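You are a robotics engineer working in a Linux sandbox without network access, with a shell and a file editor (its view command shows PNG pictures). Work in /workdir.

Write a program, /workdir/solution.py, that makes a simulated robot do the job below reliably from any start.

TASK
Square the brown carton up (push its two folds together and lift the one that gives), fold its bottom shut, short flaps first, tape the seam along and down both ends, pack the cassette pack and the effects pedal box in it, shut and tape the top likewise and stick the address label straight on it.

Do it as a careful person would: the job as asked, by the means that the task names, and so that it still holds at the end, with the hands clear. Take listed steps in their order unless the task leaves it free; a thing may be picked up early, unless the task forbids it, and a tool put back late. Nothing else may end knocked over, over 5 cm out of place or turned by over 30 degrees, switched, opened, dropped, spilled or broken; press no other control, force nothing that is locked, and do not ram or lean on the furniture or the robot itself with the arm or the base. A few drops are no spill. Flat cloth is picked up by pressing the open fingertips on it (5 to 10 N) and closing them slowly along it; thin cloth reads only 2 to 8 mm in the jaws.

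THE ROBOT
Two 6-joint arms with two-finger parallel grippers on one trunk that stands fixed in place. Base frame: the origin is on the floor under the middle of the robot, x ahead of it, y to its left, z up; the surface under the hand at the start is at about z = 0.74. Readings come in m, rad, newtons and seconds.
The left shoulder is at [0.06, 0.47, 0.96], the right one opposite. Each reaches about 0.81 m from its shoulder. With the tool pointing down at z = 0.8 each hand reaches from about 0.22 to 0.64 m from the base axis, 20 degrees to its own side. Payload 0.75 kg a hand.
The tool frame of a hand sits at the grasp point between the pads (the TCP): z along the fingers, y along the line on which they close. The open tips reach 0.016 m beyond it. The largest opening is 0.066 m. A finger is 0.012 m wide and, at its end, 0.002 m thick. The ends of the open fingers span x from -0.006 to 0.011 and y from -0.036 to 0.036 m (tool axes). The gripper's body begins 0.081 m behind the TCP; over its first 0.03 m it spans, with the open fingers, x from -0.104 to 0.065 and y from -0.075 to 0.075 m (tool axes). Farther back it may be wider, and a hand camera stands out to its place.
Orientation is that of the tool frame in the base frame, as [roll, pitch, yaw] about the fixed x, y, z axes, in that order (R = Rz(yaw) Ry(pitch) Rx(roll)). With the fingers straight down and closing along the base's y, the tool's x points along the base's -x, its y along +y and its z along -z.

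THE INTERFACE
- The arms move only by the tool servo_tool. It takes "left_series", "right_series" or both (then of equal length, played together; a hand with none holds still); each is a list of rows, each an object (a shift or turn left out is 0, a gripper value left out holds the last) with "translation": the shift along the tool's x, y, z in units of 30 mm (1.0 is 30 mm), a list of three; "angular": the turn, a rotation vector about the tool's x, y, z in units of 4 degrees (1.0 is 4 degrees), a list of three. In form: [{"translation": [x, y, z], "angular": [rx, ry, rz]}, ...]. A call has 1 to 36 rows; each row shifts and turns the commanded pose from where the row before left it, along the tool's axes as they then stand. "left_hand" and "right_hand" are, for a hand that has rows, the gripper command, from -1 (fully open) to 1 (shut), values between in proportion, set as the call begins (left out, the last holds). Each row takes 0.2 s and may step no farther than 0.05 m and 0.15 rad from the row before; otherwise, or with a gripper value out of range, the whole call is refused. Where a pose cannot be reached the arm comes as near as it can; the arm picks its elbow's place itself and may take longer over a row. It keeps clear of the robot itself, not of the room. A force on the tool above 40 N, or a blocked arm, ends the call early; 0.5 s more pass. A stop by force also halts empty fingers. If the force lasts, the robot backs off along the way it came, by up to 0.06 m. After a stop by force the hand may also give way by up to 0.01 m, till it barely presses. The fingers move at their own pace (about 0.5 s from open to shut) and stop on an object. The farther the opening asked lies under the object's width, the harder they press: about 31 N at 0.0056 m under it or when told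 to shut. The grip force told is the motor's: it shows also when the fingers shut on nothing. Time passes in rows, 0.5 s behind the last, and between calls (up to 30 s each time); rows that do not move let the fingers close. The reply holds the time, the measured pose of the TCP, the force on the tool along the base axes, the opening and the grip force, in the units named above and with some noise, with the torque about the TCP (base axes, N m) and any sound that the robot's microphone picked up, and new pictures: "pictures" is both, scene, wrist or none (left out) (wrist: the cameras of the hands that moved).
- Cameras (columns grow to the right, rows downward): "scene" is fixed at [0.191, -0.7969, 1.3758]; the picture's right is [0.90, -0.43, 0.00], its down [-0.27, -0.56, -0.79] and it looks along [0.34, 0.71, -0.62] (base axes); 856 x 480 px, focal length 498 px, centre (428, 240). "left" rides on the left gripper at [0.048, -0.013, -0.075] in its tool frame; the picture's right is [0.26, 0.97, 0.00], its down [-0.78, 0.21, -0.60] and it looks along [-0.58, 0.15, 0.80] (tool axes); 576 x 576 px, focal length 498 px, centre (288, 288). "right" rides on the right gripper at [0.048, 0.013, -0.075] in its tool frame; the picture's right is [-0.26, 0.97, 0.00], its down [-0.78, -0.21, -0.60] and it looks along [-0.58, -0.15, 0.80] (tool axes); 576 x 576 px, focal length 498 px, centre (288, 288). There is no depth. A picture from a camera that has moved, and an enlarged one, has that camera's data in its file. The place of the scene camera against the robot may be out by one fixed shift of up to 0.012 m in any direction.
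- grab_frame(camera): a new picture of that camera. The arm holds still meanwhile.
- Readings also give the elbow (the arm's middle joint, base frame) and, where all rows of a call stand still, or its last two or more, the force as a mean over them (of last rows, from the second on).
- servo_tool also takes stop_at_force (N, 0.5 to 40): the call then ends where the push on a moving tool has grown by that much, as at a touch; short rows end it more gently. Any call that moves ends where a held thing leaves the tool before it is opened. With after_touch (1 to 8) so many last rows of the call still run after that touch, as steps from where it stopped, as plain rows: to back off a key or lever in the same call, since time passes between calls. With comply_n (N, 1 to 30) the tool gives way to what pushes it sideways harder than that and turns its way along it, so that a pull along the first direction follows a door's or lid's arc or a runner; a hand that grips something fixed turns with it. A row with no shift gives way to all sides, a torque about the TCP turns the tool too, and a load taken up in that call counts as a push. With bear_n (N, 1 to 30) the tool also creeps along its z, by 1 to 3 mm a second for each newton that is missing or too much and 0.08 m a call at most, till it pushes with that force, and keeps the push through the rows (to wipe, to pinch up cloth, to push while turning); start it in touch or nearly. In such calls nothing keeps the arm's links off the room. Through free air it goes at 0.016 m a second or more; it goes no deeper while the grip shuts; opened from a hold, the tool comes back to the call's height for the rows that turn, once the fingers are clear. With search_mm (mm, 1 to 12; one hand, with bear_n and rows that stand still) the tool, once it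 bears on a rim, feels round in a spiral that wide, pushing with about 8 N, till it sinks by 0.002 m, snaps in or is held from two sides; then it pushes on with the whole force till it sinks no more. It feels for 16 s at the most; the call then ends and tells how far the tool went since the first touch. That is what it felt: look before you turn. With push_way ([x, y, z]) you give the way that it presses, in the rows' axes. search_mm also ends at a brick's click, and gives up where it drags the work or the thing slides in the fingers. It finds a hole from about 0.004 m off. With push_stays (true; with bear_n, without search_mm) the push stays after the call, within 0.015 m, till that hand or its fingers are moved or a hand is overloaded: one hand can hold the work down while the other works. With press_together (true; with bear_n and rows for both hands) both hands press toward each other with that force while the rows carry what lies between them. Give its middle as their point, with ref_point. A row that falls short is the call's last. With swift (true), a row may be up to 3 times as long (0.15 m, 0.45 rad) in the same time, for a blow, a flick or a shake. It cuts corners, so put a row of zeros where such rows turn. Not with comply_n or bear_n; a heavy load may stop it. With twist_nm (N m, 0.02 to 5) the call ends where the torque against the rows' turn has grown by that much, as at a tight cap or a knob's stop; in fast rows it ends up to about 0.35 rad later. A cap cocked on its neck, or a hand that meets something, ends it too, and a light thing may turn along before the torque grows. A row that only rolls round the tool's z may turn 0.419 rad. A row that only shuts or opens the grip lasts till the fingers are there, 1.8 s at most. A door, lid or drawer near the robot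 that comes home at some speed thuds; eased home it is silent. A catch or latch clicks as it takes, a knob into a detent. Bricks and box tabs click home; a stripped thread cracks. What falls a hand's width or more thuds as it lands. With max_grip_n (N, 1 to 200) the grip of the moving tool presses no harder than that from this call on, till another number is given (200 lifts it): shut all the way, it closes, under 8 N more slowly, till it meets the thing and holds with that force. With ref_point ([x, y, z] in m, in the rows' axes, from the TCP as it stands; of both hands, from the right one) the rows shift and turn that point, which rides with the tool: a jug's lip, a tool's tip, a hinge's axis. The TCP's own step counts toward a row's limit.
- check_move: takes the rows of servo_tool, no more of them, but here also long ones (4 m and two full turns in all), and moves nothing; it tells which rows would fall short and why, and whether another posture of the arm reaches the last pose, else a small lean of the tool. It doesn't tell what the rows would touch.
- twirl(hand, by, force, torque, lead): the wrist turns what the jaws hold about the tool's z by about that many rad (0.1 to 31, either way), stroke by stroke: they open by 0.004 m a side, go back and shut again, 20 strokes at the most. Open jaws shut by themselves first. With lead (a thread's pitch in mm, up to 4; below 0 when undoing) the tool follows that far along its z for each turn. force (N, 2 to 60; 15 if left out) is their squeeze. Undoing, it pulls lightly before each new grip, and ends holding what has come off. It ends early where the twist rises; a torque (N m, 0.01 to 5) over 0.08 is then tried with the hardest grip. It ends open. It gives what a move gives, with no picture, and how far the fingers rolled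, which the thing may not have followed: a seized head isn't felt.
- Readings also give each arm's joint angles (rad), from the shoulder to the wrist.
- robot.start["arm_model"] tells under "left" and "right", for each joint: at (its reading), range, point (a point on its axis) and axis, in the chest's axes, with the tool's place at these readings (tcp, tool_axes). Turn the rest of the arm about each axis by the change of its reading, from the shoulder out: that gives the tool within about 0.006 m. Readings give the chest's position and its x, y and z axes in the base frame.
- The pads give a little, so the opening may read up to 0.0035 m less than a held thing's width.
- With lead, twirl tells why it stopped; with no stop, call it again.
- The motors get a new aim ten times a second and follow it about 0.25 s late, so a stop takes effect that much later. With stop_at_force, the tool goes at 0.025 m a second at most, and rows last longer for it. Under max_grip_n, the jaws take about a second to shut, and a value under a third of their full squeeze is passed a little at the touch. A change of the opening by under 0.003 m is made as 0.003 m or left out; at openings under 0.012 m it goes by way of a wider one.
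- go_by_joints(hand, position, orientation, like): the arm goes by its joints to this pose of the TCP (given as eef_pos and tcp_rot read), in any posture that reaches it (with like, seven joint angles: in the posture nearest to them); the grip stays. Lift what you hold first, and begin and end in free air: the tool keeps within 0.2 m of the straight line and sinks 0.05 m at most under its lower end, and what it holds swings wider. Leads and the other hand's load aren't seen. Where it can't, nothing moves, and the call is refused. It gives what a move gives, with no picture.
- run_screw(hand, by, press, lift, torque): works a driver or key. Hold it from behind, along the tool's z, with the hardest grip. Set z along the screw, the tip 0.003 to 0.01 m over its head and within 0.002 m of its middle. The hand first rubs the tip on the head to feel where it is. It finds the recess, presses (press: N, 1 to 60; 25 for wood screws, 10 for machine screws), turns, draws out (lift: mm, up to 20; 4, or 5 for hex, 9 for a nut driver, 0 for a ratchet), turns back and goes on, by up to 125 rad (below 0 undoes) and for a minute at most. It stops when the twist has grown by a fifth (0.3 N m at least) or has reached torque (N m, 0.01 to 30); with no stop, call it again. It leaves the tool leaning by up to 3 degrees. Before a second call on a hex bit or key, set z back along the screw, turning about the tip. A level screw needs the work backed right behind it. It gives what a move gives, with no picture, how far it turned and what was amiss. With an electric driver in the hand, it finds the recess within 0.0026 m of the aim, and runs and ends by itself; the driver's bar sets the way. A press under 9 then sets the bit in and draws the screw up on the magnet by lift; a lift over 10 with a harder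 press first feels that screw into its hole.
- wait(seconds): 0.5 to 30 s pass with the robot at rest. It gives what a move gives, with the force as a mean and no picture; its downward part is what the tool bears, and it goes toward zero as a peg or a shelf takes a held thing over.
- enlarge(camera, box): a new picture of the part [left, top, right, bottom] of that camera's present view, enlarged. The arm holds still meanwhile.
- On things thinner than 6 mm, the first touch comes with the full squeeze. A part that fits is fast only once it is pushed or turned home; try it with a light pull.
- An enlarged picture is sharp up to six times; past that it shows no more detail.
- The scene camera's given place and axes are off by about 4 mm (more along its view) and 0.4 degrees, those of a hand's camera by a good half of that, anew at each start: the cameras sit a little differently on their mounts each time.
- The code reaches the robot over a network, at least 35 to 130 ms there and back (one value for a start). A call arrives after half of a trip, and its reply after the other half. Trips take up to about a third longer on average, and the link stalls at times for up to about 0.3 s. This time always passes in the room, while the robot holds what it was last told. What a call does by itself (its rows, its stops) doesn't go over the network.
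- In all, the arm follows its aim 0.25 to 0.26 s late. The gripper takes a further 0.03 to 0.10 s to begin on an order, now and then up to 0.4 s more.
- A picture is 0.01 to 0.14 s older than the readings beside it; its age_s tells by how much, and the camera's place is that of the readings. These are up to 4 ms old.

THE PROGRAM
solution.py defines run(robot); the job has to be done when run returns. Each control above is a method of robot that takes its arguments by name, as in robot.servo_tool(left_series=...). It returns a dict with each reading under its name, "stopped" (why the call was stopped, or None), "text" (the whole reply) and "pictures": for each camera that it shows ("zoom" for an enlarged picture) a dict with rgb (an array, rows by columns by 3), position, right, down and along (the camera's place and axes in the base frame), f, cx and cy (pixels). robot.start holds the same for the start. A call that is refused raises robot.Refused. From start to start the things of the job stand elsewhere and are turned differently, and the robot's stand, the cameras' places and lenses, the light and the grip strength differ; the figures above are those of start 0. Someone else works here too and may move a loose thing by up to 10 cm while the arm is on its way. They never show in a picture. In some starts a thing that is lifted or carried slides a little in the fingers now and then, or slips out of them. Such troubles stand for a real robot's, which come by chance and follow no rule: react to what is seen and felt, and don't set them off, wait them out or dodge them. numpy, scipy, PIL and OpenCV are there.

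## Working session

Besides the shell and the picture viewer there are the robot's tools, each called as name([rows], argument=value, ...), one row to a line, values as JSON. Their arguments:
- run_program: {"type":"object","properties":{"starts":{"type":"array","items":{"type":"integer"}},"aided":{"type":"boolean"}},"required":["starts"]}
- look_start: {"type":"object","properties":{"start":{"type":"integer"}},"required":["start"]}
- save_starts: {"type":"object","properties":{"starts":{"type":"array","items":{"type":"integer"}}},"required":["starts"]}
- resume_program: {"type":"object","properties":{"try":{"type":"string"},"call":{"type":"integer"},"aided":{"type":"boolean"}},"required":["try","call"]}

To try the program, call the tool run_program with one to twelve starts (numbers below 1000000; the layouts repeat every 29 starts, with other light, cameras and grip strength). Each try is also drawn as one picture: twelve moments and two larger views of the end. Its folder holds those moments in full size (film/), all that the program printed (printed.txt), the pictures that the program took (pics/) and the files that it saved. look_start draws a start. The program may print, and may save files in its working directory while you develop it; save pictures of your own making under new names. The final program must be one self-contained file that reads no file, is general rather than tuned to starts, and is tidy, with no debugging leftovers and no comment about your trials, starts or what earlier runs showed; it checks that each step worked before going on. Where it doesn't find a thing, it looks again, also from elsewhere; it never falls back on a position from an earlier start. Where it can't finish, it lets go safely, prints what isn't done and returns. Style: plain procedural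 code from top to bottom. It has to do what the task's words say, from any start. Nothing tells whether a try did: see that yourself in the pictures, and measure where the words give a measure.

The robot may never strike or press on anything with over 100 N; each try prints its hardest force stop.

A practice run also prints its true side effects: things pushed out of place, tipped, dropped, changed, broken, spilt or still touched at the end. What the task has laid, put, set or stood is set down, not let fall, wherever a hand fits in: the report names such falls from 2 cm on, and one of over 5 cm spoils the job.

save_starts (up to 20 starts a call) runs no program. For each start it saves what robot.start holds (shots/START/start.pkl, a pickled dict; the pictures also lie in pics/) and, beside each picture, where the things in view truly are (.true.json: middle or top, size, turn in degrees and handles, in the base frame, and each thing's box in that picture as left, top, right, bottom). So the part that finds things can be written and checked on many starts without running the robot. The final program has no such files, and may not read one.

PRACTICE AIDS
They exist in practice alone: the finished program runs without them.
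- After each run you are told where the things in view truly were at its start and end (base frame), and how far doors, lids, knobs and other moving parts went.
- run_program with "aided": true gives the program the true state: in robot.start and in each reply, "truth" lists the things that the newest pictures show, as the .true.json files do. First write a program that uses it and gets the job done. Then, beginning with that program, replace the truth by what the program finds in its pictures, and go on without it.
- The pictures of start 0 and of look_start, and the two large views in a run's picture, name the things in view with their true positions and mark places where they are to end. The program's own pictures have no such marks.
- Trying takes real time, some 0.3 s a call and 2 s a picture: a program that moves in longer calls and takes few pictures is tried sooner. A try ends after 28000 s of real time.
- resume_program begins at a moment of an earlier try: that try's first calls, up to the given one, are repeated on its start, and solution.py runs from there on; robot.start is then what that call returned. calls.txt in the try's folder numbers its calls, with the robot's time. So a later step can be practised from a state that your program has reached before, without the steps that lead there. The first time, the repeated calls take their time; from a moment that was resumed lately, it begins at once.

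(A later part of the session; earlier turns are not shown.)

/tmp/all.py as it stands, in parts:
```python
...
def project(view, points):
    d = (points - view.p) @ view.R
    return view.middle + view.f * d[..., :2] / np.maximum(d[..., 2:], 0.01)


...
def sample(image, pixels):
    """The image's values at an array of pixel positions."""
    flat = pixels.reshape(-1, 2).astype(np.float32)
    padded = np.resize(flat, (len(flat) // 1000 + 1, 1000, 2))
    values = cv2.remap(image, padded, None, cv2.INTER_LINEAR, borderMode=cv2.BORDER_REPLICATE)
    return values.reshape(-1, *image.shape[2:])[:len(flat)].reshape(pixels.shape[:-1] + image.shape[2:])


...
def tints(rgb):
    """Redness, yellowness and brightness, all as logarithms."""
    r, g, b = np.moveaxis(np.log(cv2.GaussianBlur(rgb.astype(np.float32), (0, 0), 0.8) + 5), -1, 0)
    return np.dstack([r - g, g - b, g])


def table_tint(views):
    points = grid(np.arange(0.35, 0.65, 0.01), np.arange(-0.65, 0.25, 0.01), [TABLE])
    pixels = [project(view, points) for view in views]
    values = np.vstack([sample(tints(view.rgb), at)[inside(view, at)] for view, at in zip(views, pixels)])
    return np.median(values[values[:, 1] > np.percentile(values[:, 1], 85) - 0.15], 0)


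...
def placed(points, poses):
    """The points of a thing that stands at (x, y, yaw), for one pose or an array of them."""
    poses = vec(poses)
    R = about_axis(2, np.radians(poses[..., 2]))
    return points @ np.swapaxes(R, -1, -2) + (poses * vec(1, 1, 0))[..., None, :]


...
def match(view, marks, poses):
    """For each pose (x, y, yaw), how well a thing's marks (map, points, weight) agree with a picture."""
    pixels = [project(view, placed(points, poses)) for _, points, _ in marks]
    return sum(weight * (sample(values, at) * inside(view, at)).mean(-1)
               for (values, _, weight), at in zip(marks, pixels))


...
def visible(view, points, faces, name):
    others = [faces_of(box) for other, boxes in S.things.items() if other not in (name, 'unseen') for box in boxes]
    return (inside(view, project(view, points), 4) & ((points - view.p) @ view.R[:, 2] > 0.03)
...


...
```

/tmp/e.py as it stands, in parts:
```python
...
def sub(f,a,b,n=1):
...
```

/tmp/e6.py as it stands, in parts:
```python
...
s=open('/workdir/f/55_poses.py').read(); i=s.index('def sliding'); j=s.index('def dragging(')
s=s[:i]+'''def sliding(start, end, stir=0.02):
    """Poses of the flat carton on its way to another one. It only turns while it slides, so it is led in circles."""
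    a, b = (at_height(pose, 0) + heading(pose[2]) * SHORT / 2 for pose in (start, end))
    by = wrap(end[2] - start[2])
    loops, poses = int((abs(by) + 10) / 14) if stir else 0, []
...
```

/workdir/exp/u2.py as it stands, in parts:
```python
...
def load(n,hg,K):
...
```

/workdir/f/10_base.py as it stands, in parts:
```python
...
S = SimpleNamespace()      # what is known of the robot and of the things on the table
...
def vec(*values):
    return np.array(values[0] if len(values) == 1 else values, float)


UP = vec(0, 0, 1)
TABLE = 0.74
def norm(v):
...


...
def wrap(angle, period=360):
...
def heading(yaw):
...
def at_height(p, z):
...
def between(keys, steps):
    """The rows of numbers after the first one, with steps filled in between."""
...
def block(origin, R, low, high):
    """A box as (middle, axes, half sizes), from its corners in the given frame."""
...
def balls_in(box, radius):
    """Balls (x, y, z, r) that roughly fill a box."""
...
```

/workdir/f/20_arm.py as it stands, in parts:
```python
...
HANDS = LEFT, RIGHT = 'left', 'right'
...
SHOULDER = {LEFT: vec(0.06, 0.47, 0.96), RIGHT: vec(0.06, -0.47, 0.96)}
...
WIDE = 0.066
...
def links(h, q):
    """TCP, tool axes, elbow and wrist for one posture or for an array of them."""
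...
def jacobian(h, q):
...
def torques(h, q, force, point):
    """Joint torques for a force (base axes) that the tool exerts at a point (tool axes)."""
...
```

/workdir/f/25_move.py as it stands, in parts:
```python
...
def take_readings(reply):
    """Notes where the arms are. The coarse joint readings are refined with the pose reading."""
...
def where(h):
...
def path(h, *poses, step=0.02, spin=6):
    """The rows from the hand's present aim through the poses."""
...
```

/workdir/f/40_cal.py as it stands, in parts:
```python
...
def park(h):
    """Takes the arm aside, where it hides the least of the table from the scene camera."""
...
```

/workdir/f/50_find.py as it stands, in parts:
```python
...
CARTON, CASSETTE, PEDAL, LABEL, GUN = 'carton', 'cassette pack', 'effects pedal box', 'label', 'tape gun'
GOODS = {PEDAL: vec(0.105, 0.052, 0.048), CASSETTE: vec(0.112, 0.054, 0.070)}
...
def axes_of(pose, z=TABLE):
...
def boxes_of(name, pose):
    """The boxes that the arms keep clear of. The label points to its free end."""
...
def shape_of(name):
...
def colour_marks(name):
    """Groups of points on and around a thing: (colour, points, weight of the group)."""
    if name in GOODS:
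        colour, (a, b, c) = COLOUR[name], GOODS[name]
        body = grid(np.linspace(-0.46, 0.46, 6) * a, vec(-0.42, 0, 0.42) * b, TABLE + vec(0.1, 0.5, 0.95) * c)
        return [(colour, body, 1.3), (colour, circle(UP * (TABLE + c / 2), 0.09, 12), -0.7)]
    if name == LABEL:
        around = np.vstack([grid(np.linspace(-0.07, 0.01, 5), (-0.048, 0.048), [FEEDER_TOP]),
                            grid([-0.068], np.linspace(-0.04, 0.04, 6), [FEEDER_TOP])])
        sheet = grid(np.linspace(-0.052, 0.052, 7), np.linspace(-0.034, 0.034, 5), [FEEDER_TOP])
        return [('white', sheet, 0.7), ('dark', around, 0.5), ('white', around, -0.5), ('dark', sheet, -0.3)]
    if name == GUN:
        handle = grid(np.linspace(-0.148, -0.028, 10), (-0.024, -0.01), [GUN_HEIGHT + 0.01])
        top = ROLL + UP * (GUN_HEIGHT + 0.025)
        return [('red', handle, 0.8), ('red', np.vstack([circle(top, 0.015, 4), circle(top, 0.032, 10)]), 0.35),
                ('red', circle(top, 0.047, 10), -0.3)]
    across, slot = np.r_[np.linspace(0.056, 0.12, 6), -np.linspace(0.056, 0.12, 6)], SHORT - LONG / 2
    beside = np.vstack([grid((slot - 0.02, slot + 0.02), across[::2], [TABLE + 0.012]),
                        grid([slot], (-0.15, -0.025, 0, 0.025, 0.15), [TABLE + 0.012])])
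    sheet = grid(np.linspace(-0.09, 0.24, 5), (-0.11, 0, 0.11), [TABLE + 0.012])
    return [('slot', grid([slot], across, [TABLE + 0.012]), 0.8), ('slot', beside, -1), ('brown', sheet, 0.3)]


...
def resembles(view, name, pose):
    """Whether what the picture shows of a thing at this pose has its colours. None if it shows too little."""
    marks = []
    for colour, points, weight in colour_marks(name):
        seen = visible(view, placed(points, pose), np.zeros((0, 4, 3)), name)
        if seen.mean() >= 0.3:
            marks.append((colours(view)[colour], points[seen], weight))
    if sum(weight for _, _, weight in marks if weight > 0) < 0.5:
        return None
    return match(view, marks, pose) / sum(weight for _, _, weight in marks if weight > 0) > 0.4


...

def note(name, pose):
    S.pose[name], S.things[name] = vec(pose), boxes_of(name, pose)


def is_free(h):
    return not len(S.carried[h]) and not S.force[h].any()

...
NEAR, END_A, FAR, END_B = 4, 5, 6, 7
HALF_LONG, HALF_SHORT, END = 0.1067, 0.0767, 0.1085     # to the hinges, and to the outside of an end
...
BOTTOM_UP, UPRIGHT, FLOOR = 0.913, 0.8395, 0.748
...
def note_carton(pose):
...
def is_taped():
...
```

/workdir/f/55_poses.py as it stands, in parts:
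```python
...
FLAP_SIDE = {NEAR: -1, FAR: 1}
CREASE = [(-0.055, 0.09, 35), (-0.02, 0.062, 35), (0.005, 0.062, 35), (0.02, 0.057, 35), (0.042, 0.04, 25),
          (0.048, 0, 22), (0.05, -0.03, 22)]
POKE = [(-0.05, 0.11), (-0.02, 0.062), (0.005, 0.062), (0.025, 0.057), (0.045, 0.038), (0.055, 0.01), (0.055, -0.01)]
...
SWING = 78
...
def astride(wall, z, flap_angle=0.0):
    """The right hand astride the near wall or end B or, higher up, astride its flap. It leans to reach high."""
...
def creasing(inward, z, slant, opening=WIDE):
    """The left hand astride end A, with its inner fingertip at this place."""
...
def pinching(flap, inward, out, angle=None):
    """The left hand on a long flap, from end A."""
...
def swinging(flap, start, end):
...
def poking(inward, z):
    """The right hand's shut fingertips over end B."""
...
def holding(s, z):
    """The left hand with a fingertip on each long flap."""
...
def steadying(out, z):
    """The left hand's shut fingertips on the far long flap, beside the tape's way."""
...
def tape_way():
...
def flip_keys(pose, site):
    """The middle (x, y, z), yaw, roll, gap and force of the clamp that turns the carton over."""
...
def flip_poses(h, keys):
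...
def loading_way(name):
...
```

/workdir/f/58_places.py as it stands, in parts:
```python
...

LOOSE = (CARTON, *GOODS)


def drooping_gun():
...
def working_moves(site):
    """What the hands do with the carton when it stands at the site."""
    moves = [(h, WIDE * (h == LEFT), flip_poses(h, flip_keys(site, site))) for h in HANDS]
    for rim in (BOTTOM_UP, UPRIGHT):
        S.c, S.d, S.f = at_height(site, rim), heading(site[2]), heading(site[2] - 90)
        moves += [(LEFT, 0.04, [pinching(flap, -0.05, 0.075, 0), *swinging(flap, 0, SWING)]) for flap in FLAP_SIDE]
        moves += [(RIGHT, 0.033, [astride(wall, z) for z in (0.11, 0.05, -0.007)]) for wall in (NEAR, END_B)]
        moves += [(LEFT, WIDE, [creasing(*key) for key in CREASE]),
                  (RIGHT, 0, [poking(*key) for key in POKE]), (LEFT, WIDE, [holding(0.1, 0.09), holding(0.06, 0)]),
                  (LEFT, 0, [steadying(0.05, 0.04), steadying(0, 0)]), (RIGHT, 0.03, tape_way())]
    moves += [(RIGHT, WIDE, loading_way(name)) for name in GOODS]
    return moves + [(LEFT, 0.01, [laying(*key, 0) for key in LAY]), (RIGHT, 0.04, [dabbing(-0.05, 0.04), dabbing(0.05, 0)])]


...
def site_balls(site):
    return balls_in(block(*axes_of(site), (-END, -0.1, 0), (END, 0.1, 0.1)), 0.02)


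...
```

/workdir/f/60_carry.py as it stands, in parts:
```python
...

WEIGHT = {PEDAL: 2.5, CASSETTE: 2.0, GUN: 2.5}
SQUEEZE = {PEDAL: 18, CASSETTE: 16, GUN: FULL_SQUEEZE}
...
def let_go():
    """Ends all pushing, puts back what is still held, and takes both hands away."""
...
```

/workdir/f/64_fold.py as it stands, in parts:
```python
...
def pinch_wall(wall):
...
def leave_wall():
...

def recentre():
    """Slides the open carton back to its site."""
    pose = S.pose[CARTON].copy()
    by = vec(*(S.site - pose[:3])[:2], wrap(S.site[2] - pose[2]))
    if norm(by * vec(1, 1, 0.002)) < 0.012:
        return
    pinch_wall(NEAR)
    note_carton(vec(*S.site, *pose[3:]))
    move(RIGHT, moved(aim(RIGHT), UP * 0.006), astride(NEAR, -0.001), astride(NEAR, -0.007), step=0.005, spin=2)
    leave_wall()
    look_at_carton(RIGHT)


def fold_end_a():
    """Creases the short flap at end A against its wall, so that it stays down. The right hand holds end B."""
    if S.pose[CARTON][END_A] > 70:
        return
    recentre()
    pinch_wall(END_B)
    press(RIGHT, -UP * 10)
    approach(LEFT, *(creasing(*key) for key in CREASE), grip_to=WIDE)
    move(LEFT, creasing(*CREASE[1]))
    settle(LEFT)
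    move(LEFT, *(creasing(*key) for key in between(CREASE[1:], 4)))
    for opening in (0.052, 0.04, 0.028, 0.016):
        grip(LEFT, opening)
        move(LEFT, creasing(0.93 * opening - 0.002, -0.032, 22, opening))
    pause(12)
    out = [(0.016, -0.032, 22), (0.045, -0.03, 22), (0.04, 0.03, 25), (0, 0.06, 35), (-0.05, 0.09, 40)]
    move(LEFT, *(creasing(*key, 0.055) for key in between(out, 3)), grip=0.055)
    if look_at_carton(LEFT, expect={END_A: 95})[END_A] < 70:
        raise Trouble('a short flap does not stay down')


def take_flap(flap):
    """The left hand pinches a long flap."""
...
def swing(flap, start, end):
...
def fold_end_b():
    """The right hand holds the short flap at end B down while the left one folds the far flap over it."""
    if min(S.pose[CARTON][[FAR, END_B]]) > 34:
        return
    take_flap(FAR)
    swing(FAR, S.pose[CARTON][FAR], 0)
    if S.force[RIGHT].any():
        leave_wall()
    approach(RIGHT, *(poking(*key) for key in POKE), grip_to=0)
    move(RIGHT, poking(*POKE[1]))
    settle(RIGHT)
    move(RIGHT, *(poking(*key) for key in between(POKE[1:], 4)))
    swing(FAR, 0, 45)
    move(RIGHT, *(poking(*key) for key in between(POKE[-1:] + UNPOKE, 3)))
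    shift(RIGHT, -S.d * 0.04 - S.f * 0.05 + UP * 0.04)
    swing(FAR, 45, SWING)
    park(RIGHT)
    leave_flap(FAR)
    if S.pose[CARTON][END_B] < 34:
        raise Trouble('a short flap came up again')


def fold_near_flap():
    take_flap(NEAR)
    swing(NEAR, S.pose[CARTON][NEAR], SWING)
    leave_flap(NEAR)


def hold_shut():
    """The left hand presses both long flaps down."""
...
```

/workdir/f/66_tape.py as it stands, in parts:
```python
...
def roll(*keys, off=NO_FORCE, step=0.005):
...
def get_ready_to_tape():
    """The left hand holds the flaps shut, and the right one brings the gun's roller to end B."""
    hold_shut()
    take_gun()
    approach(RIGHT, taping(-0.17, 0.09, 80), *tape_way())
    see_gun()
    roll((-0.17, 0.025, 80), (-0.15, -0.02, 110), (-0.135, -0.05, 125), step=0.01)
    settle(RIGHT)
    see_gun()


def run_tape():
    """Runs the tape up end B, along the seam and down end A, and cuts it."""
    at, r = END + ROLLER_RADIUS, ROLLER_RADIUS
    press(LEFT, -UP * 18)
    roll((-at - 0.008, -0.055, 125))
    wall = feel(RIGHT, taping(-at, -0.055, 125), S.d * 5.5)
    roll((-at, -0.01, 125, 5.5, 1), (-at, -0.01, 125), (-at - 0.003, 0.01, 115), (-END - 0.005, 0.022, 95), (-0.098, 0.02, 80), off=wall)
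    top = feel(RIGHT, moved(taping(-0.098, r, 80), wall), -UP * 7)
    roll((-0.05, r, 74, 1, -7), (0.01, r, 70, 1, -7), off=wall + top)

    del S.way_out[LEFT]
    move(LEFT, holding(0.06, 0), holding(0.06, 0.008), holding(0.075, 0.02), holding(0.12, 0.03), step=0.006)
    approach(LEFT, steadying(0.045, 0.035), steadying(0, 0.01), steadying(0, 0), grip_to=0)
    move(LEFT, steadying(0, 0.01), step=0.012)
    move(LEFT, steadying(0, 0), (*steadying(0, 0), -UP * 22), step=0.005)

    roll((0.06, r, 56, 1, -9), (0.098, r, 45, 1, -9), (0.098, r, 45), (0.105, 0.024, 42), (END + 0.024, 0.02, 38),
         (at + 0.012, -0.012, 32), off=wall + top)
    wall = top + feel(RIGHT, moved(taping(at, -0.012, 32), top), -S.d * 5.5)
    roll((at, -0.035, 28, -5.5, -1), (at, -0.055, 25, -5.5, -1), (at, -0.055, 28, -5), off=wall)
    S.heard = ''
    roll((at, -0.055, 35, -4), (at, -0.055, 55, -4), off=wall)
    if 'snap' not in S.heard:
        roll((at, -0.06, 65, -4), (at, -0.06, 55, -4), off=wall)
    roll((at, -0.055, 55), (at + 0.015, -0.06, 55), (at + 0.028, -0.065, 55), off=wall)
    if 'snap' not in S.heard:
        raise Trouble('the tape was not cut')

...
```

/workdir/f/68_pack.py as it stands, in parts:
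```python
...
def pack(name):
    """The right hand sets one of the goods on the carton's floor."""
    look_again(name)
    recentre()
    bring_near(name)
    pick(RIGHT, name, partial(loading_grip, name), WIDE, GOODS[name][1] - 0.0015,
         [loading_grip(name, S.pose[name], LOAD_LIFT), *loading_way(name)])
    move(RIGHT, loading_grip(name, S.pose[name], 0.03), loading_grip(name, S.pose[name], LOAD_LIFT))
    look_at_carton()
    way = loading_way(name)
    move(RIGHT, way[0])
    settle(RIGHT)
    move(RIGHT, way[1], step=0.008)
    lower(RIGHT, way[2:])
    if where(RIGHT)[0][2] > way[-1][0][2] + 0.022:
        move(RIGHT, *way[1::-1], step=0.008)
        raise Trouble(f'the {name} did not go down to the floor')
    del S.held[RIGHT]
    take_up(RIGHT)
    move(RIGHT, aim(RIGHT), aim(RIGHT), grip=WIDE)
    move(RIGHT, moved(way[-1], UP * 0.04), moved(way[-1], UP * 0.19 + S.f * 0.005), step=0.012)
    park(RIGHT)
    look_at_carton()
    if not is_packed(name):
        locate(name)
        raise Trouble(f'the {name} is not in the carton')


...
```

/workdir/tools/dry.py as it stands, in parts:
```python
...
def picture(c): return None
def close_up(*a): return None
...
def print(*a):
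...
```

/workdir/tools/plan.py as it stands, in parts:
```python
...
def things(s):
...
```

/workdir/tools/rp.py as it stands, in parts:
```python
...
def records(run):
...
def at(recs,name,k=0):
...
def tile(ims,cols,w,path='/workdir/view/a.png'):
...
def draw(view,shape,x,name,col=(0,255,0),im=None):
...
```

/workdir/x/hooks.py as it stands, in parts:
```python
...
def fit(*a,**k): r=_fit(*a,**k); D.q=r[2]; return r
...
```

```bash
cd /workdir; cat > /tmp/a.py <<'E'
exec(open('/workdir/tools/rp.py').read())
def tau(h,q,load):
    elbow, wrist = links(h, q)[2:]
    outward = heading(np.degrees(q[0]))
    upper, fore = (elbow - SHOULDER[h]) @ outward, (wrist - elbow) @ outward
    own = torques(h, q, UP * 7.85, vec(-0.008, 0, -0.11)) - vec(0, 10.8 * upper + 3.4 * fore, 3.4 * fore, 0, 0, 0)
    return -(own+torques(h, q, UP * load[0], load[1]))[1]
for run,h0 in (('120_start37',RIGHT),('111_start30',LEFT)):
    r=records(run); at(r,'survey')
    for x in r:
        if x[0]=='reply' and 'left_width' in x[3]:
            take_readings(x[3]); h=h0
            if 0.045<S.width[h]<0.056 and x[3][h+'_gripper_force']>8 and tau(h,S.q[h],(2.3,vec(0,0,0.02)))>9.7: print(run,x[1],where(h)[0],S.q[h],round(tau(h,S.q[h],(2.3,vec(0,0,0.02))),1),x[3][h+'_contact_force'])
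r=records('120_start40')
_h=hop
def hop(h,q,splits=4): print('hop',S.robot.n+1,S.q[h],'->',q); return _h(h,q,splits)
for k in (3,4,5,6):
    try: at(r,'let_go',k); let_go()
    except (Done,Trouble) as e: print(e)
E
python3 /tmp/a.py
```

```text
120_start37 465 [0.402 0.068 0.788] [ 1.092  0.988  0.958 -0.383  0.844  0.862] 10.2 [0.6, 1.9, 5.8]
120_start37 518 [0.346 0.127 0.805] [ 1.125  0.999  0.873 -0.005  0.798  0.021] 10.4 [2.5, 5.1, 9.4]
111_start30 165 [ 0.583 -0.018  0.772] [-0.716  1.115  0.96  -0.691  0.199  0.956] 10.7 [-7.0, 4.7, 3.9]
hop 418 [ 1.488  0.99   0.638 -1.142  1.672  0.366] -> [1.096 0.672 0.653 0.104 1.287 0.61 ]
a hand met something
hop 422 [ 1.339  0.987  0.646 -0.648  1.507  0.472] -> [ 1.339  1.     0.452 -0.649  1.65   0.363]
hop 423 [ 1.339  1.004  0.454 -0.652  1.649  0.365] -> [1.041 0.655 0.521 0.488 1.221 0.576]
a hand met something
hop 427 [ 1.182  1.029  0.411 -0.03   1.467  0.475] -> [ 1.182  0.829  0.411 -0.03   1.467  0.475]
a hand met something
hop 431 [ 1.183  1.058  0.398 -0.029  1.471  0.476] -> [ 1.183  0.658  0.398 -0.029  1.471  0.476]
431 go_by_joints
```

View /workdir/runs/120_start40/film/11_777s.png

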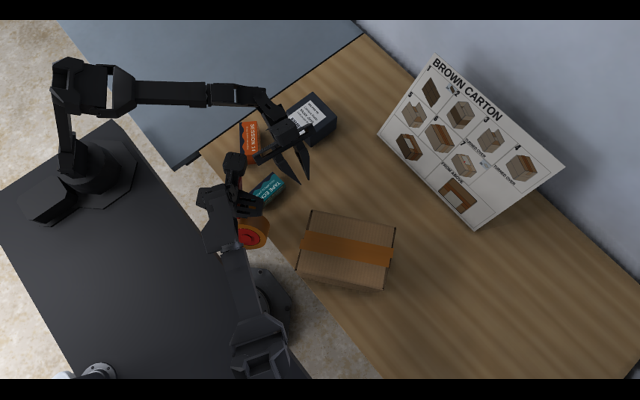

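```bash
cd /workdir; cat > /tmp/a.py <<'E'
exec(open('/workdir/tools/rp.py').read())
# shoulder torque seen in the force reading, after raising and after lowering moves, in free air
rows={}
for run in sorted(glob.glob('/workdir/runs/1[12]*')):
    run=os.path.basename(run); r=records(run)
    if not any(x[0]=='call' and x[2]=='survey' for x in r): continue
    at(r,'survey'); tag=''; last=dict(S.q); name=None; way={h:0 for h in HANDS}
    for x in r:
        if x[0]=='call':
            tag=x[2]
            if tag=='pick': name=pickle.loads(x[3])[0]; name=name[1] if name else None
        if x[0]=='reply' and 'left_width' in x[3]:
            take_readings(x[3])
            for h in HANDS:
                dq=S.q[h][1]-last[h][1]; last[h]=S.q[h]; w=S.width[h]; g=x[3][h+'_gripper_force']>8
                what='gun' if 0.02<w<0.024 and g else 'pedal' if 0.047<w<0.0515 and g else 'cass' if 0.0515<w<0.055 and g else 'none' if w>0.06 else None
                if what and abs(dq)>0.03 and tag!='feel' and where(h)[0][2]>0.83 and S.q[h][2]>0.8:
                    t=(jacobian(h,S.q[h]).T@np.r_[x[3][h+'_contact_force'],x[3][h+'_torque']])[1]; arm=norm((where(h)[0]-SHOULDER[h])[:2])
                    rows.setdefault((what,dq>0),[]).append((t,arm))
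for k,v in sorted(rows.items()): v=vec(v); print(k,len(v),'torque',np.median(v[:,0]).round(2),'lever',np.median(v[:,1]).round(2),'per lever',np.median(v[:,0]/v[:,1]).round(1))
E
python3 /tmp/a.py
```

```text
('cass', np.False_) 31 torque 2.05 lever 0.54 per lever 3.8
('cass', np.True_) 10 torque -0.19 lever 0.54 per lever -0.4
('gun', np.False_) 78 torque 2.88 lever 0.45 per lever 6.6
('gun', np.True_) 127 torque 1.67 lever 0.49 per lever 3.3
('none', np.False_) 1102 torque 0.97 lever 0.46 per lever 2.1
('none', np.True_) 1046 torque -0.06 lever 0.55 per lever -0.1
('pedal', np.False_) 38 torque 2.0 lever 0.55 per lever 3.5
('pedal', np.True_) 10 torque -0.19 lever 0.54 per lever -0.4
```

```bash
cd /workdir; python3 - <<'E'
import re,glob,numpy as np
rows={}
for f in glob.glob('/workdir/runs/1[12]*/verbose.txt'):
    for l in open(f):
        m=re.match(r'\[\d+\]\s+(\w+) (\d+) ([lr]) \[(.*?)\] lag \[(.*?)\] F \[(.*?)\] .* w ([\d.]+)',l)
        if not m or any(float(x) for x in m[6].split()): continue
        w=float(m[7]); what='gun' if 20<w<24 else 'pedal' if 47<w<51.5 else 'cass' if 51.5<w<55 else 'none' if w>60 else None
        if what and m[1] in ('haul','set_down','pack','take_gun','roll','pick','lower'): rows.setdefault((what,m[1],m[3]),[]).append(float(m[5].split()[2]))
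for k,v in sorted(rows.items()):
    if len(v)>8: print(k,len(v),np.percentile(v,[10,50,90]).round(1))
E
```

```text
('cass', 'haul', 'l') 17 [-0.5  1.5  3.1]
('cass', 'lower', 'l') 39 [-2.5 -0.7  1. ]
('cass', 'lower', 'r') 27 [-1.7 -0.4  1.4]
('cass', 'pack', 'r') 30 [-1.9  1.1  4.6]
('cass', 'set_down', 'l') 20 [-1.8 -0.6  0.7]
('gun', 'haul', 'r') 33 [-1.   2.4  4.2]
('gun', 'lower', 'r') 54 [-5.8 -1.2  1.3]
('gun', 'roll', 'r') 183 [-0.8  2.1  4.5]
('gun', 'set_down', 'r') 40 [-5.6  2.   3.9]
('gun', 'take_gun', 'r') 29 [1.3 4.2 5.8]
('none', 'pack', 'r') 56 [-2.4  0.2  2.9]
('none', 'pick', 'l') 141 [-2.4 -0.8  0.3]
('none', 'pick', 'r') 89 [-3.1 -1.3  0.9]
('none', 'set_down', 'l') 96 [-0.6  0.6  2.4]
('pedal', 'haul', 'l') 34 [-1.  -0.   1.4]
('pedal', 'lower', 'l') 45 [-2.2 -0.6  1. ]
('pedal', 'lower', 'r') 19 [-1.7 -0.2  2.2]
('pedal', 'pack', 'r') 54 [-2.4 -0.2  2.3]
('pedal', 'pick', 'r') 83 [-1.2 -0.3  0.6]
('pedal', 'set_down', 'l') 48 [-2.9 -1.2  0.8]
('pedal', 'set_down', 'r') 58 [-3.2 -1.   0.6]
```

```bash
cd /workdir; cat > /tmp/a.py <<'E'
exec(open('/workdir/tools/rp.py').read())
ims=[]
for run in ('120_start40','120_start39'):
    r=records(run); a,kw=at(r,'look_again',0); name=a[0]; before=S.pose[name]
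    views=[picture(a[1]),close_up(S.things[name][0][0],0.16)]
    pose,sc,q=fit(views,shape_of(name),before,(0.006,0.006,4),name); print(run,before,pose,q,[resembles(v,name,pose) for v in views],S.table_tint)
    for v in views:
        pts=placed(colour_marks(name)[0][1],pose); s=visible(v,pts,np.zeros((0,4,3)),name); t=sample(tints(v.rgb)-S.table_tint[v.camera],project(v,pts[s])) if s.any() else np.zeros((1,3))
        print(s.mean(),np.percentile(t,[10,50,90],axis=0).T.round(2).tolist(),fit([v],shape_of(name),before,(0.006,0.006,4),name)[2])
        ims.append(draw(v,shape_of(name),pose,name))
tile(ims,2,520)
E
python3 /tmp/a.py
```

```text
120_start40 [ 0.37   0.111 73.511] [ 0.37   0.11  73.925] 0.4681183783755543 [np.False_, None] {'left': array([0.173, 0.316, 4.285], dtype=float32), 'right': array([0.173, 0.299, 4.402], dtype=float32), 'scene': array([0.22 , 0.322, 4.363], dtype=float32)}
0.7962962962962963 [[-1.75, -0.38, -0.26], [-0.64, -0.4, -0.31], [-1.16, -0.09, 0.67]] 0.49920574062372675
0.037037037037037035 [[-1.19, -1.19, -1.18], [-0.4, -0.4, -0.4], [0.08, 0.09, 0.09]] 0
120_start39 [  0.356   0.064 -61.515] [  0.354   0.065 -61.392] 0.5110944249242398 [np.False_, None] {'left': array([0.207, 0.316, 4.227], dtype=float32), 'right': array([0.15 , 0.281, 4.242], dtype=float32), 'scene': array([0.212, 0.342, 4.285], dtype=float32)}
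0.7962962962962963 [[-1.71, -0.37, -0.26], [-0.62, -0.38, -0.3], [-0.97, 0.06, 0.81]] 0.51005757625621
0.0 [[0.0, 0.0, 0.0], [0.0, 0.0, 0.0], [0.0, 0.0, 0.0]] 0
```

View /workdir/view/a.png

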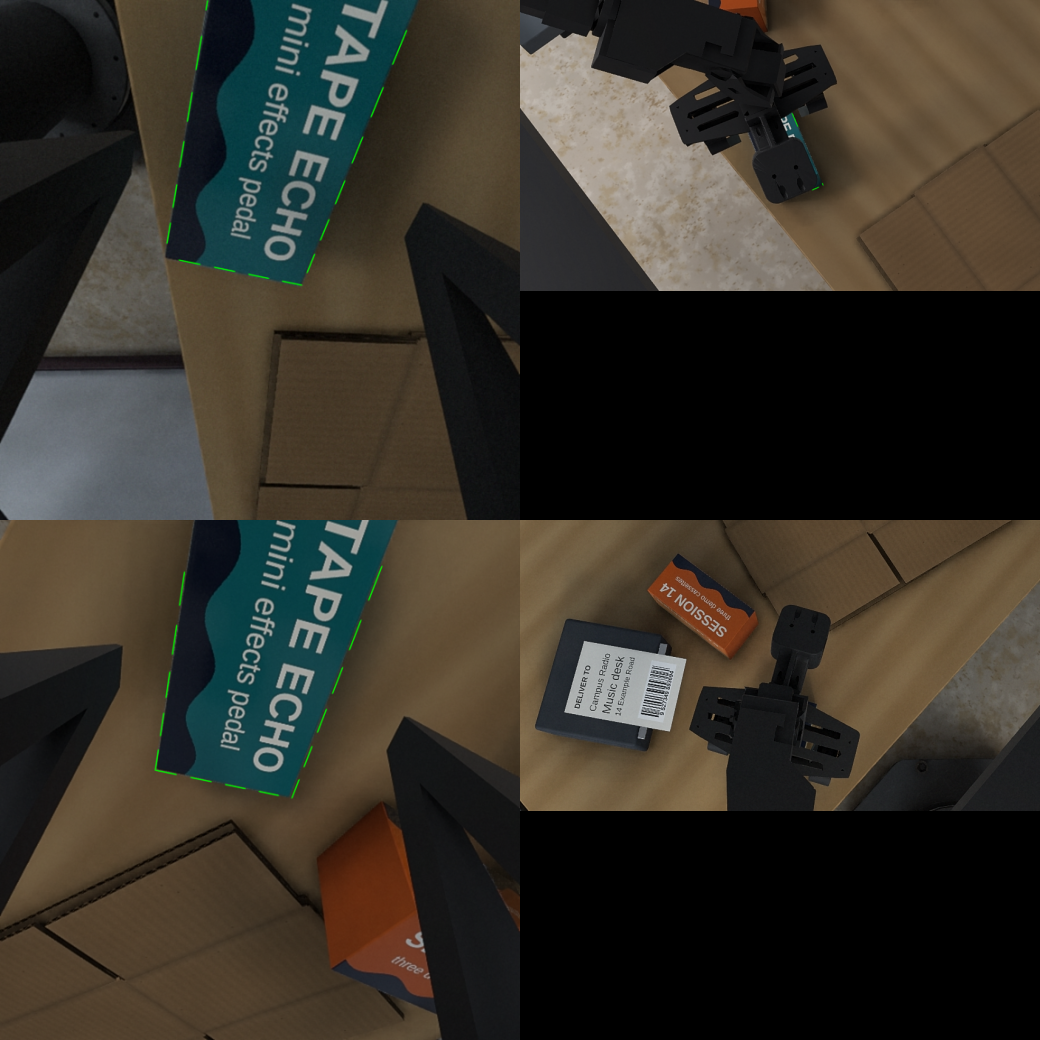

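```bash
cd /workdir; python3 - <<'E'
exec(open('/workdir/tools/e.py').read())
sub('50_find.py',"vec(-0.42, 0, 0.42) * b, TABLE + vec(0.1, 0.5, 0.95) * c)","np.linspace(-0.44, 0.44, 4) * b, TABLE + vec(0.1, 0.5, 0.95) * c)")
sub('50_find.py',"""    if sum(weight for _, _, weight in marks if weight > 0) < 0.5:
        return None
    return match(view, marks, pose) / sum(weight for _, _, weight in marks if weight > 0) > 0.4
""","""    total = sum(weight for _, _, weight in marks if weight > 0)
    return bool(match(view, marks, pose) / total > (0.25 if name in GOODS else 0.4)) if total >= 0.5 else None
""")
sub('50_find.py',"""def note(name, pose):
    S.pose[name], S.things[name] = vec(pose), boxes_of(name, pose)
""","""def note(name, pose):
    pose = vec(pose)
    if name in GOODS and name in S.pose:
        pose[2] = S.pose[name][2] + wrap(pose[2] - S.pose[name][2], 180)
    S.pose[name], S.things[name] = pose, boxes_of(name, pose)
""")
sub('58_places.py',"""LOOSE = (CARTON, *GOODS)
""","""LOOSE = (CARTON, *GOODS)
TO_TAPING = vec(0, -0.022, 1)      # the carton is taped this far from its site: the gun is too heavy for a stretched arm
""")
sub('58_places.py',"""    moves = [(h, WIDE * (h == LEFT), flip_poses(h, flip_keys(site, site))) for h in HANDS]
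    for rim in (BOTTOM_UP, UPRIGHT):
        S.c, S.d, S.f = at_height(site, rim), heading(site[2]), heading(site[2] - 90)
        moves += [(LEFT, 0.04, [pinching(flap, -0.05, 0.075, 0), *swinging(flap, 0, SWING)]) for flap in FLAP_SIDE]
        moves += [(RIGHT, 0.033, [astride(wall, z) for z in (0.11, 0.05, -0.007)]) for wall in (NEAR, END_B)]
        moves += [(LEFT, WIDE, [creasing(*key) for key in CREASE]),
                  (RIGHT, 0, [poking(*key) for key in POKE]), (LEFT, WIDE, [holding(0.1, 0.09), holding(0.06, 0)]),
                  (LEFT, 0, [steadying(0.05, 0.04), steadying(0, 0)]), (RIGHT, 0.03, tape_way())]
    moves += [(RIGHT, WIDE, loading_way(name)) for name in GOODS]
    return""","""    def suppose(pose, rim):
        S.c, S.d, S.f = at_height(pose, rim), heading(pose[2]), heading(pose[2] - 90)

    moves = [(h, WIDE * (h == LEFT), flip_poses(h, flip_keys(site + TO_TAPING, site))) for h in HANDS]
    for rim in (BOTTOM_UP, UPRIGHT):
        suppose(site, rim)
        moves += [(RIGHT, 0.033, [astride(wall, z) for z in (0.11, 0.05, -0.007)]) for wall in (NEAR, END_B)]
        moves += [(RIGHT, WIDE, loading_way(name)) for name in GOODS if rim == UPRIGHT]
        moves += [(LEFT, WIDE, [creasing(*key) for key in CREASE])]
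        suppose(site + TO_TAPING, rim)
        moves += [(LEFT, 0.04, [pinching(flap, -0.05, 0.075, 0), *swinging(flap, 0, SWING)]) for flap in FLAP_SIDE]
        moves += [(RIGHT, 0, [poking(*key) for key in POKE]), (LEFT, WIDE, [holding(0.1, 0.09), holding(0.06, 0)]),
                  (LEFT, 0, [steadying(0.05, 0.04), steadying(0, 0)]), (RIGHT, 0.03, tape_way())]
    return""")
sub('58_places.py',"""    return balls_in(block(*axes_of(site), (-END, -0.1, 0), (END, 0.1, 0.1)), 0.02)""",
"""    return np.vstack([balls_in(block(*axes_of(pose), (-END, -0.1, 0), (END, 0.1, 0.1)), 0.02)
                      for pose in (site[:3], site[:3] + TO_TAPING)])""")
sub('60_carry.py',"GUN: 2.5}","GUN: 3.5}")
sub('64_fold.py','''def recentre():
    """Slides the open carton back to its site."""
    pose = S.pose[CARTON].copy()
    by = vec(*(S.site - pose[:3])[:2], wrap(S.site[2] - pose[2]))
    if norm(by * vec(1, 1, 0.002)) < 0.012:
        return
    pinch_wall(NEAR)
    note_carton(vec(*S.site, *pose[3:]))
''','''def is_at(place, tolerance):
    x, y, yaw = S.pose[CARTON][:3] - place
    return norm(vec(x, y, 0.003 * wrap(yaw))) < tolerance


def slide_to(place):
    """Slides the open carton to a place, if it is not there."""
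    if is_at(place, 0.012):
        return
    pinch_wall(NEAR)
    note_carton(vec(*place, *S.pose[CARTON][3:]))
''')
sub('64_fold.py',"""    recentre()
    pinch_wall(END_B)""","""    slide_to(S.site)
    pinch_wall(END_B)""")
sub('64_fold.py',"""between(out, 3)), grip=0.055)
""","""between(out, 3)), grip=0.055)
    leave_wall()
""")
sub('64_fold.py',"""    take_flap(FAR)
    swing(FAR, S.pose[CARTON][FAR], 0)
    if S.force[RIGHT].any():
        leave_wall()
""","""    slide_to(S.site + TO_TAPING)
    take_flap(FAR)
    swing(FAR, S.pose[CARTON][FAR], 0)
""")
sub('64_fold.py',"""def fold_near_flap():
""","""def fold_near_flap():
    if not is_at(S.site + TO_TAPING, 0.025):
        slide_to(S.site + TO_TAPING)
        park(RIGHT)
""")
sub('66_tape.py','''end B."""
    hold_shut()''','''end B."""
    if not is_at(S.site + TO_TAPING, 0.03) and not is_taped():
        fold_near_flap()
    hold_shut()''')
sub('66_tape.py',"S.d * 5.5)\n    roll((-at, -0.01","S.d * 5.5, 0.025)\n    roll((-at, -0.01")
sub('66_tape.py',"-UP * 7)\n","-UP * 7, 0.025)\n")
sub('66_tape.py',"-S.d * 5.5)\n","-S.d * 5.5, 0.025)\n")
sub('68_pack.py',"    recentre()\n","    slide_to(S.site)\n")
E
sed -i 's/ recentre / slide_to /' x/hooks.py; grep -n "recentre" f/*.py x/hooks.py tools/dry.py; cat tools/sweep.sh; wc tools/dry.py; python3 tools/dry.py 11 2>&1 | tail -15 | cut -c1-250
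```

```text
#!/bin/bash
# sweep.sh SEED [layouts]
s=$1; shift; L=${@:-$(seq 0 28)}; export OMP_NUM_THREADS=1 OPENBLAS_NUM_THREADS=1
echo $L | tr ' ' '\n' | xargs -P2 -n1 python3 /workdir/tools/dry.py -m $s 2>&1 | sort -n
  73  384 4710 tools/dry.py
11 [  0.46   -0.135 130.   ] 11s  |  | Stopped, since play() got an unexpected keyword argument 'max_grip_n'. Not done: squaring ['reach_for:1875', 'approach:539', 'grip:422']
```

```bash
cd /workdir; ls; wc -l f/*.py; cat tools/dry.py; cat tools/sweep.sh
```

```text
__pycache__
b.py
bak
exp
f
mk.sh
pics
runs
shots
solution.py
src
start0
tools
view
x
   116 f/10_base.py
   155 f/20_arm.py
   292 f/25_move.py
   254 f/30_see.py
   181 f/40_cal.py
   401 f/50_find.py
   222 f/55_poses.py
   240 f/58_places.py
   186 f/60_carry.py
   115 f/62_square.py
   134 f/64_fold.py
   104 f/66_tape.py
   144 f/68_pack.py
    45 f/90_run.py
  2589 total
# kinematic dry run: dry.py [-m SEED] layouts
exec(open('/workdir/tools/top.py').read())
import traceback
REC={}; OUT=[]; CUR={'skip':()}; LOG=[]
def caller():
    fr=[x for x in traceback.extract_stack() if x.name not in ('move','grip','press','shift','g','play','caller','record','hop','travel','approach','roll','settle','reach_for','<lambda>','swing','park','dab')]
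    return fr[-1].name if fr[-1].name not in ('pick','haul','set_down','draw_out','view_from') else fr[-2].name+'/'+fr[-1].name
def record(h,Q):
    c,r=arm_balls(h,Q,S.width[h]); who=caller()
    def put(kind,v):
        if v<REC.get(kind,(9,))[0]: REC[kind]=(v,who+':'+h[0])
    put('trunk',min((box_distance(c,b)-r).min() for b in TRUNK))
    own=[x.name for x in traceback.extract_stack()]
    for name,boxes in S.things.items():
        if name==CARTON and not ({'carry','take_gun','put_gun_back','take_label'}&set(own) or ('pack' in own and len(S.carried[h])==0 and 'pick' in own)): continue
        if name==CUR.get(h) or (name==LABEL and 'take_label' in own): continue
        put(name[:3],min((box_distance(c,b)-r).min() for b in boxes))
    o,ro=arm_balls(OTHER[h],S.q[OTHER[h]][None],S.width[OTHER[h]])
    put('arm',(norm(c[:,:,None]-o[0])-r[:,None]-ro).min()); put('slack',slack(h,Q)/10); put('far',0.606-norm(links(h,Q)[3]-SHOULDER[h]).max())
    if len(Q)>1: put('jump',(0.7-np.abs(np.diff(Q,axis=0)).max())/10)
def play(paths,grips=None,tries=6):
    pl={h:follow(h,S.goal[h],p) for h,p in paths.items()}
    if any(p is None for p in pl.values()): raise Trouble('a pose cannot be reached')
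    for h,w in (grips or {}).items(): S.width[h]=w
    for h in paths: record(h,np.vstack([S.q[h],pl[h]])); S.q[h]=S.goal[h]=pl[h][-1]; S.force[h]=(*paths[h][-1],NO_FORCE)[2]
    S.heard+='snap'
def hop(h,q,splits=4): record(h,np.linspace(S.q[h],q,40)); S.q[h]=S.goal[h]=q; S.force[h]=NO_FORCE
def pause(s): pass
def close_on(h,what,width,tol): S.width[h]=width
def look_again(name,*h):
    if name in TRUE: note(name,TRUE.pop(name))
def look_at_carton(*h,expect=None):
    p=S.pose[CARTON].copy()
    for k,a in (expect or {}).items(): p[k]=np.ravel(a)[0]
    note_carton(p); return S.pose[CARTON]
def opening_angle(e): note_carton(vec(*S.pose[CARTON][:3],e)); return e
def picture(c): return None
def close_up(*a): return None
def resembles(*a): return None
def see_gun():
    o,a=drooping_gun(); Q=turn(vec(0,1,0),13+PSI[0]); origin,axes=S.gun=Q@o,Q@a; take_up(RIGHT, np.vstack([balls_in(box, 0.02) for box in gun_boxes(origin, axes)]), WEIGHT[GUN], origin)
def tape_shares(): return [1,1,1]
def is_packed(n): return True
def is_on_feeder(): return False
def label_on_carton(): return 0,0,0
def lag(h): return np.zeros(3)
_pick,_sd,_rf=pick,set_down,reach_for
def pick(h,name,*a,**k): CUR[h]=name; return _pick(h,name,*a,**k)
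def set_down(h,*a): n=S.held[h][0]; r=_sd(h,*a); CUR[h]=None; LOG.append(f'{n[:3]}{h[0]}'); return r
def print(*a):
    e=sys.exc_info()[1]; OUT.append(' '.join(map(str,a))[:90].replace('Trying again, since ','')+(str([x.name+':'+str(x.lineno) for x in traceback.extract_tb(e.__traceback__) if x.name not in ('attempt','run','move','play')][-3:]) if e else ''))
def setup(n,seed=0):
    start_state(n); l=LAYOUTS[n]; S.near_edge,S.left_edge=l['edges']; S.gap=0.02; S.over_fold=120; S.rng=np.random.default_rng(seed); S.robot=Replay([],0)
    rng=np.random.default_rng(seed*100+n)
    for k in TN: note(k,lpose(n,k)+(rng.normal(0,1,3)*vec(0.002,0.002,1) if seed else 0))
    PSI[0]=rng.uniform(-15,4) if seed else 0
    if seed>=10:
        name=[CARTON,PEDAL,CASSETTE,GUN][rng.integers(4)]; p0=S.pose[name]
        for _ in range(200):
            p=p0+heading(rng.uniform(0,360))*rng.uniform(0.04,0.1); B=np.vstack([balls_in(b,0.01) for b in boxes_of(name,p)])
            if gap_to(B,[b for k,bs in S.things.items() if k!=name for b in bs])>0 and edge_gap(B)>-0.04: note(name,p); LOG.append('M'+name[:3]); break
    for h in HANDS: S.q[h]=vec(-SIDE[h]*0.6,-0.1,1.75,0,1.45,0); aim_here(h)
    for h in HANDS: park(h)
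TRUE={}; PSI=[0]
def wake(r): pass
def get_to_know_the_table(): choose_site()
LIM={'trunk':0.006,'arm':0.0,'slack':0.006,'far':0.003,'jump':0.0}
if __name__=='__main__':
    a=sys.argv[1:]; seed=0
    if a and a[0]=='-m': seed=int(a[1]); a=a[2:]
    for n in map(int,a) if a else range(29):
        t=time.time(); OUT.clear(); LOG.clear(); CUR.clear(); setup(n,seed); REC.clear(); run(S.robot)
        sys.stdout.write(f"{n} {S.site} {time.time()-t:.0f}s {' '.join(x for x in LOG if x!='tapr')} | "+' '.join(f'{k}={v*1000:.0f}@{w}' for k,(v,w) in REC.items() if v<LIM.get(k,0.004))+' | '+'; '.join(dict.fromkeys(x for x in OUT if 'is packed' not in x))[:400]+'\n'); sys.stdout.flush()
#!/bin/bash
# sweep.sh SEED [layouts]
s=$1; shift; L=${@:-$(seq 0 28)}; export OMP_NUM_THREADS=1 OPENBLAS_NUM_THREADS=1
echo $L | tr ' ' '\n' | xargs -P2 -n1 python3 /workdir/tools/dry.py -m $s 2>&1 | sort -n
```

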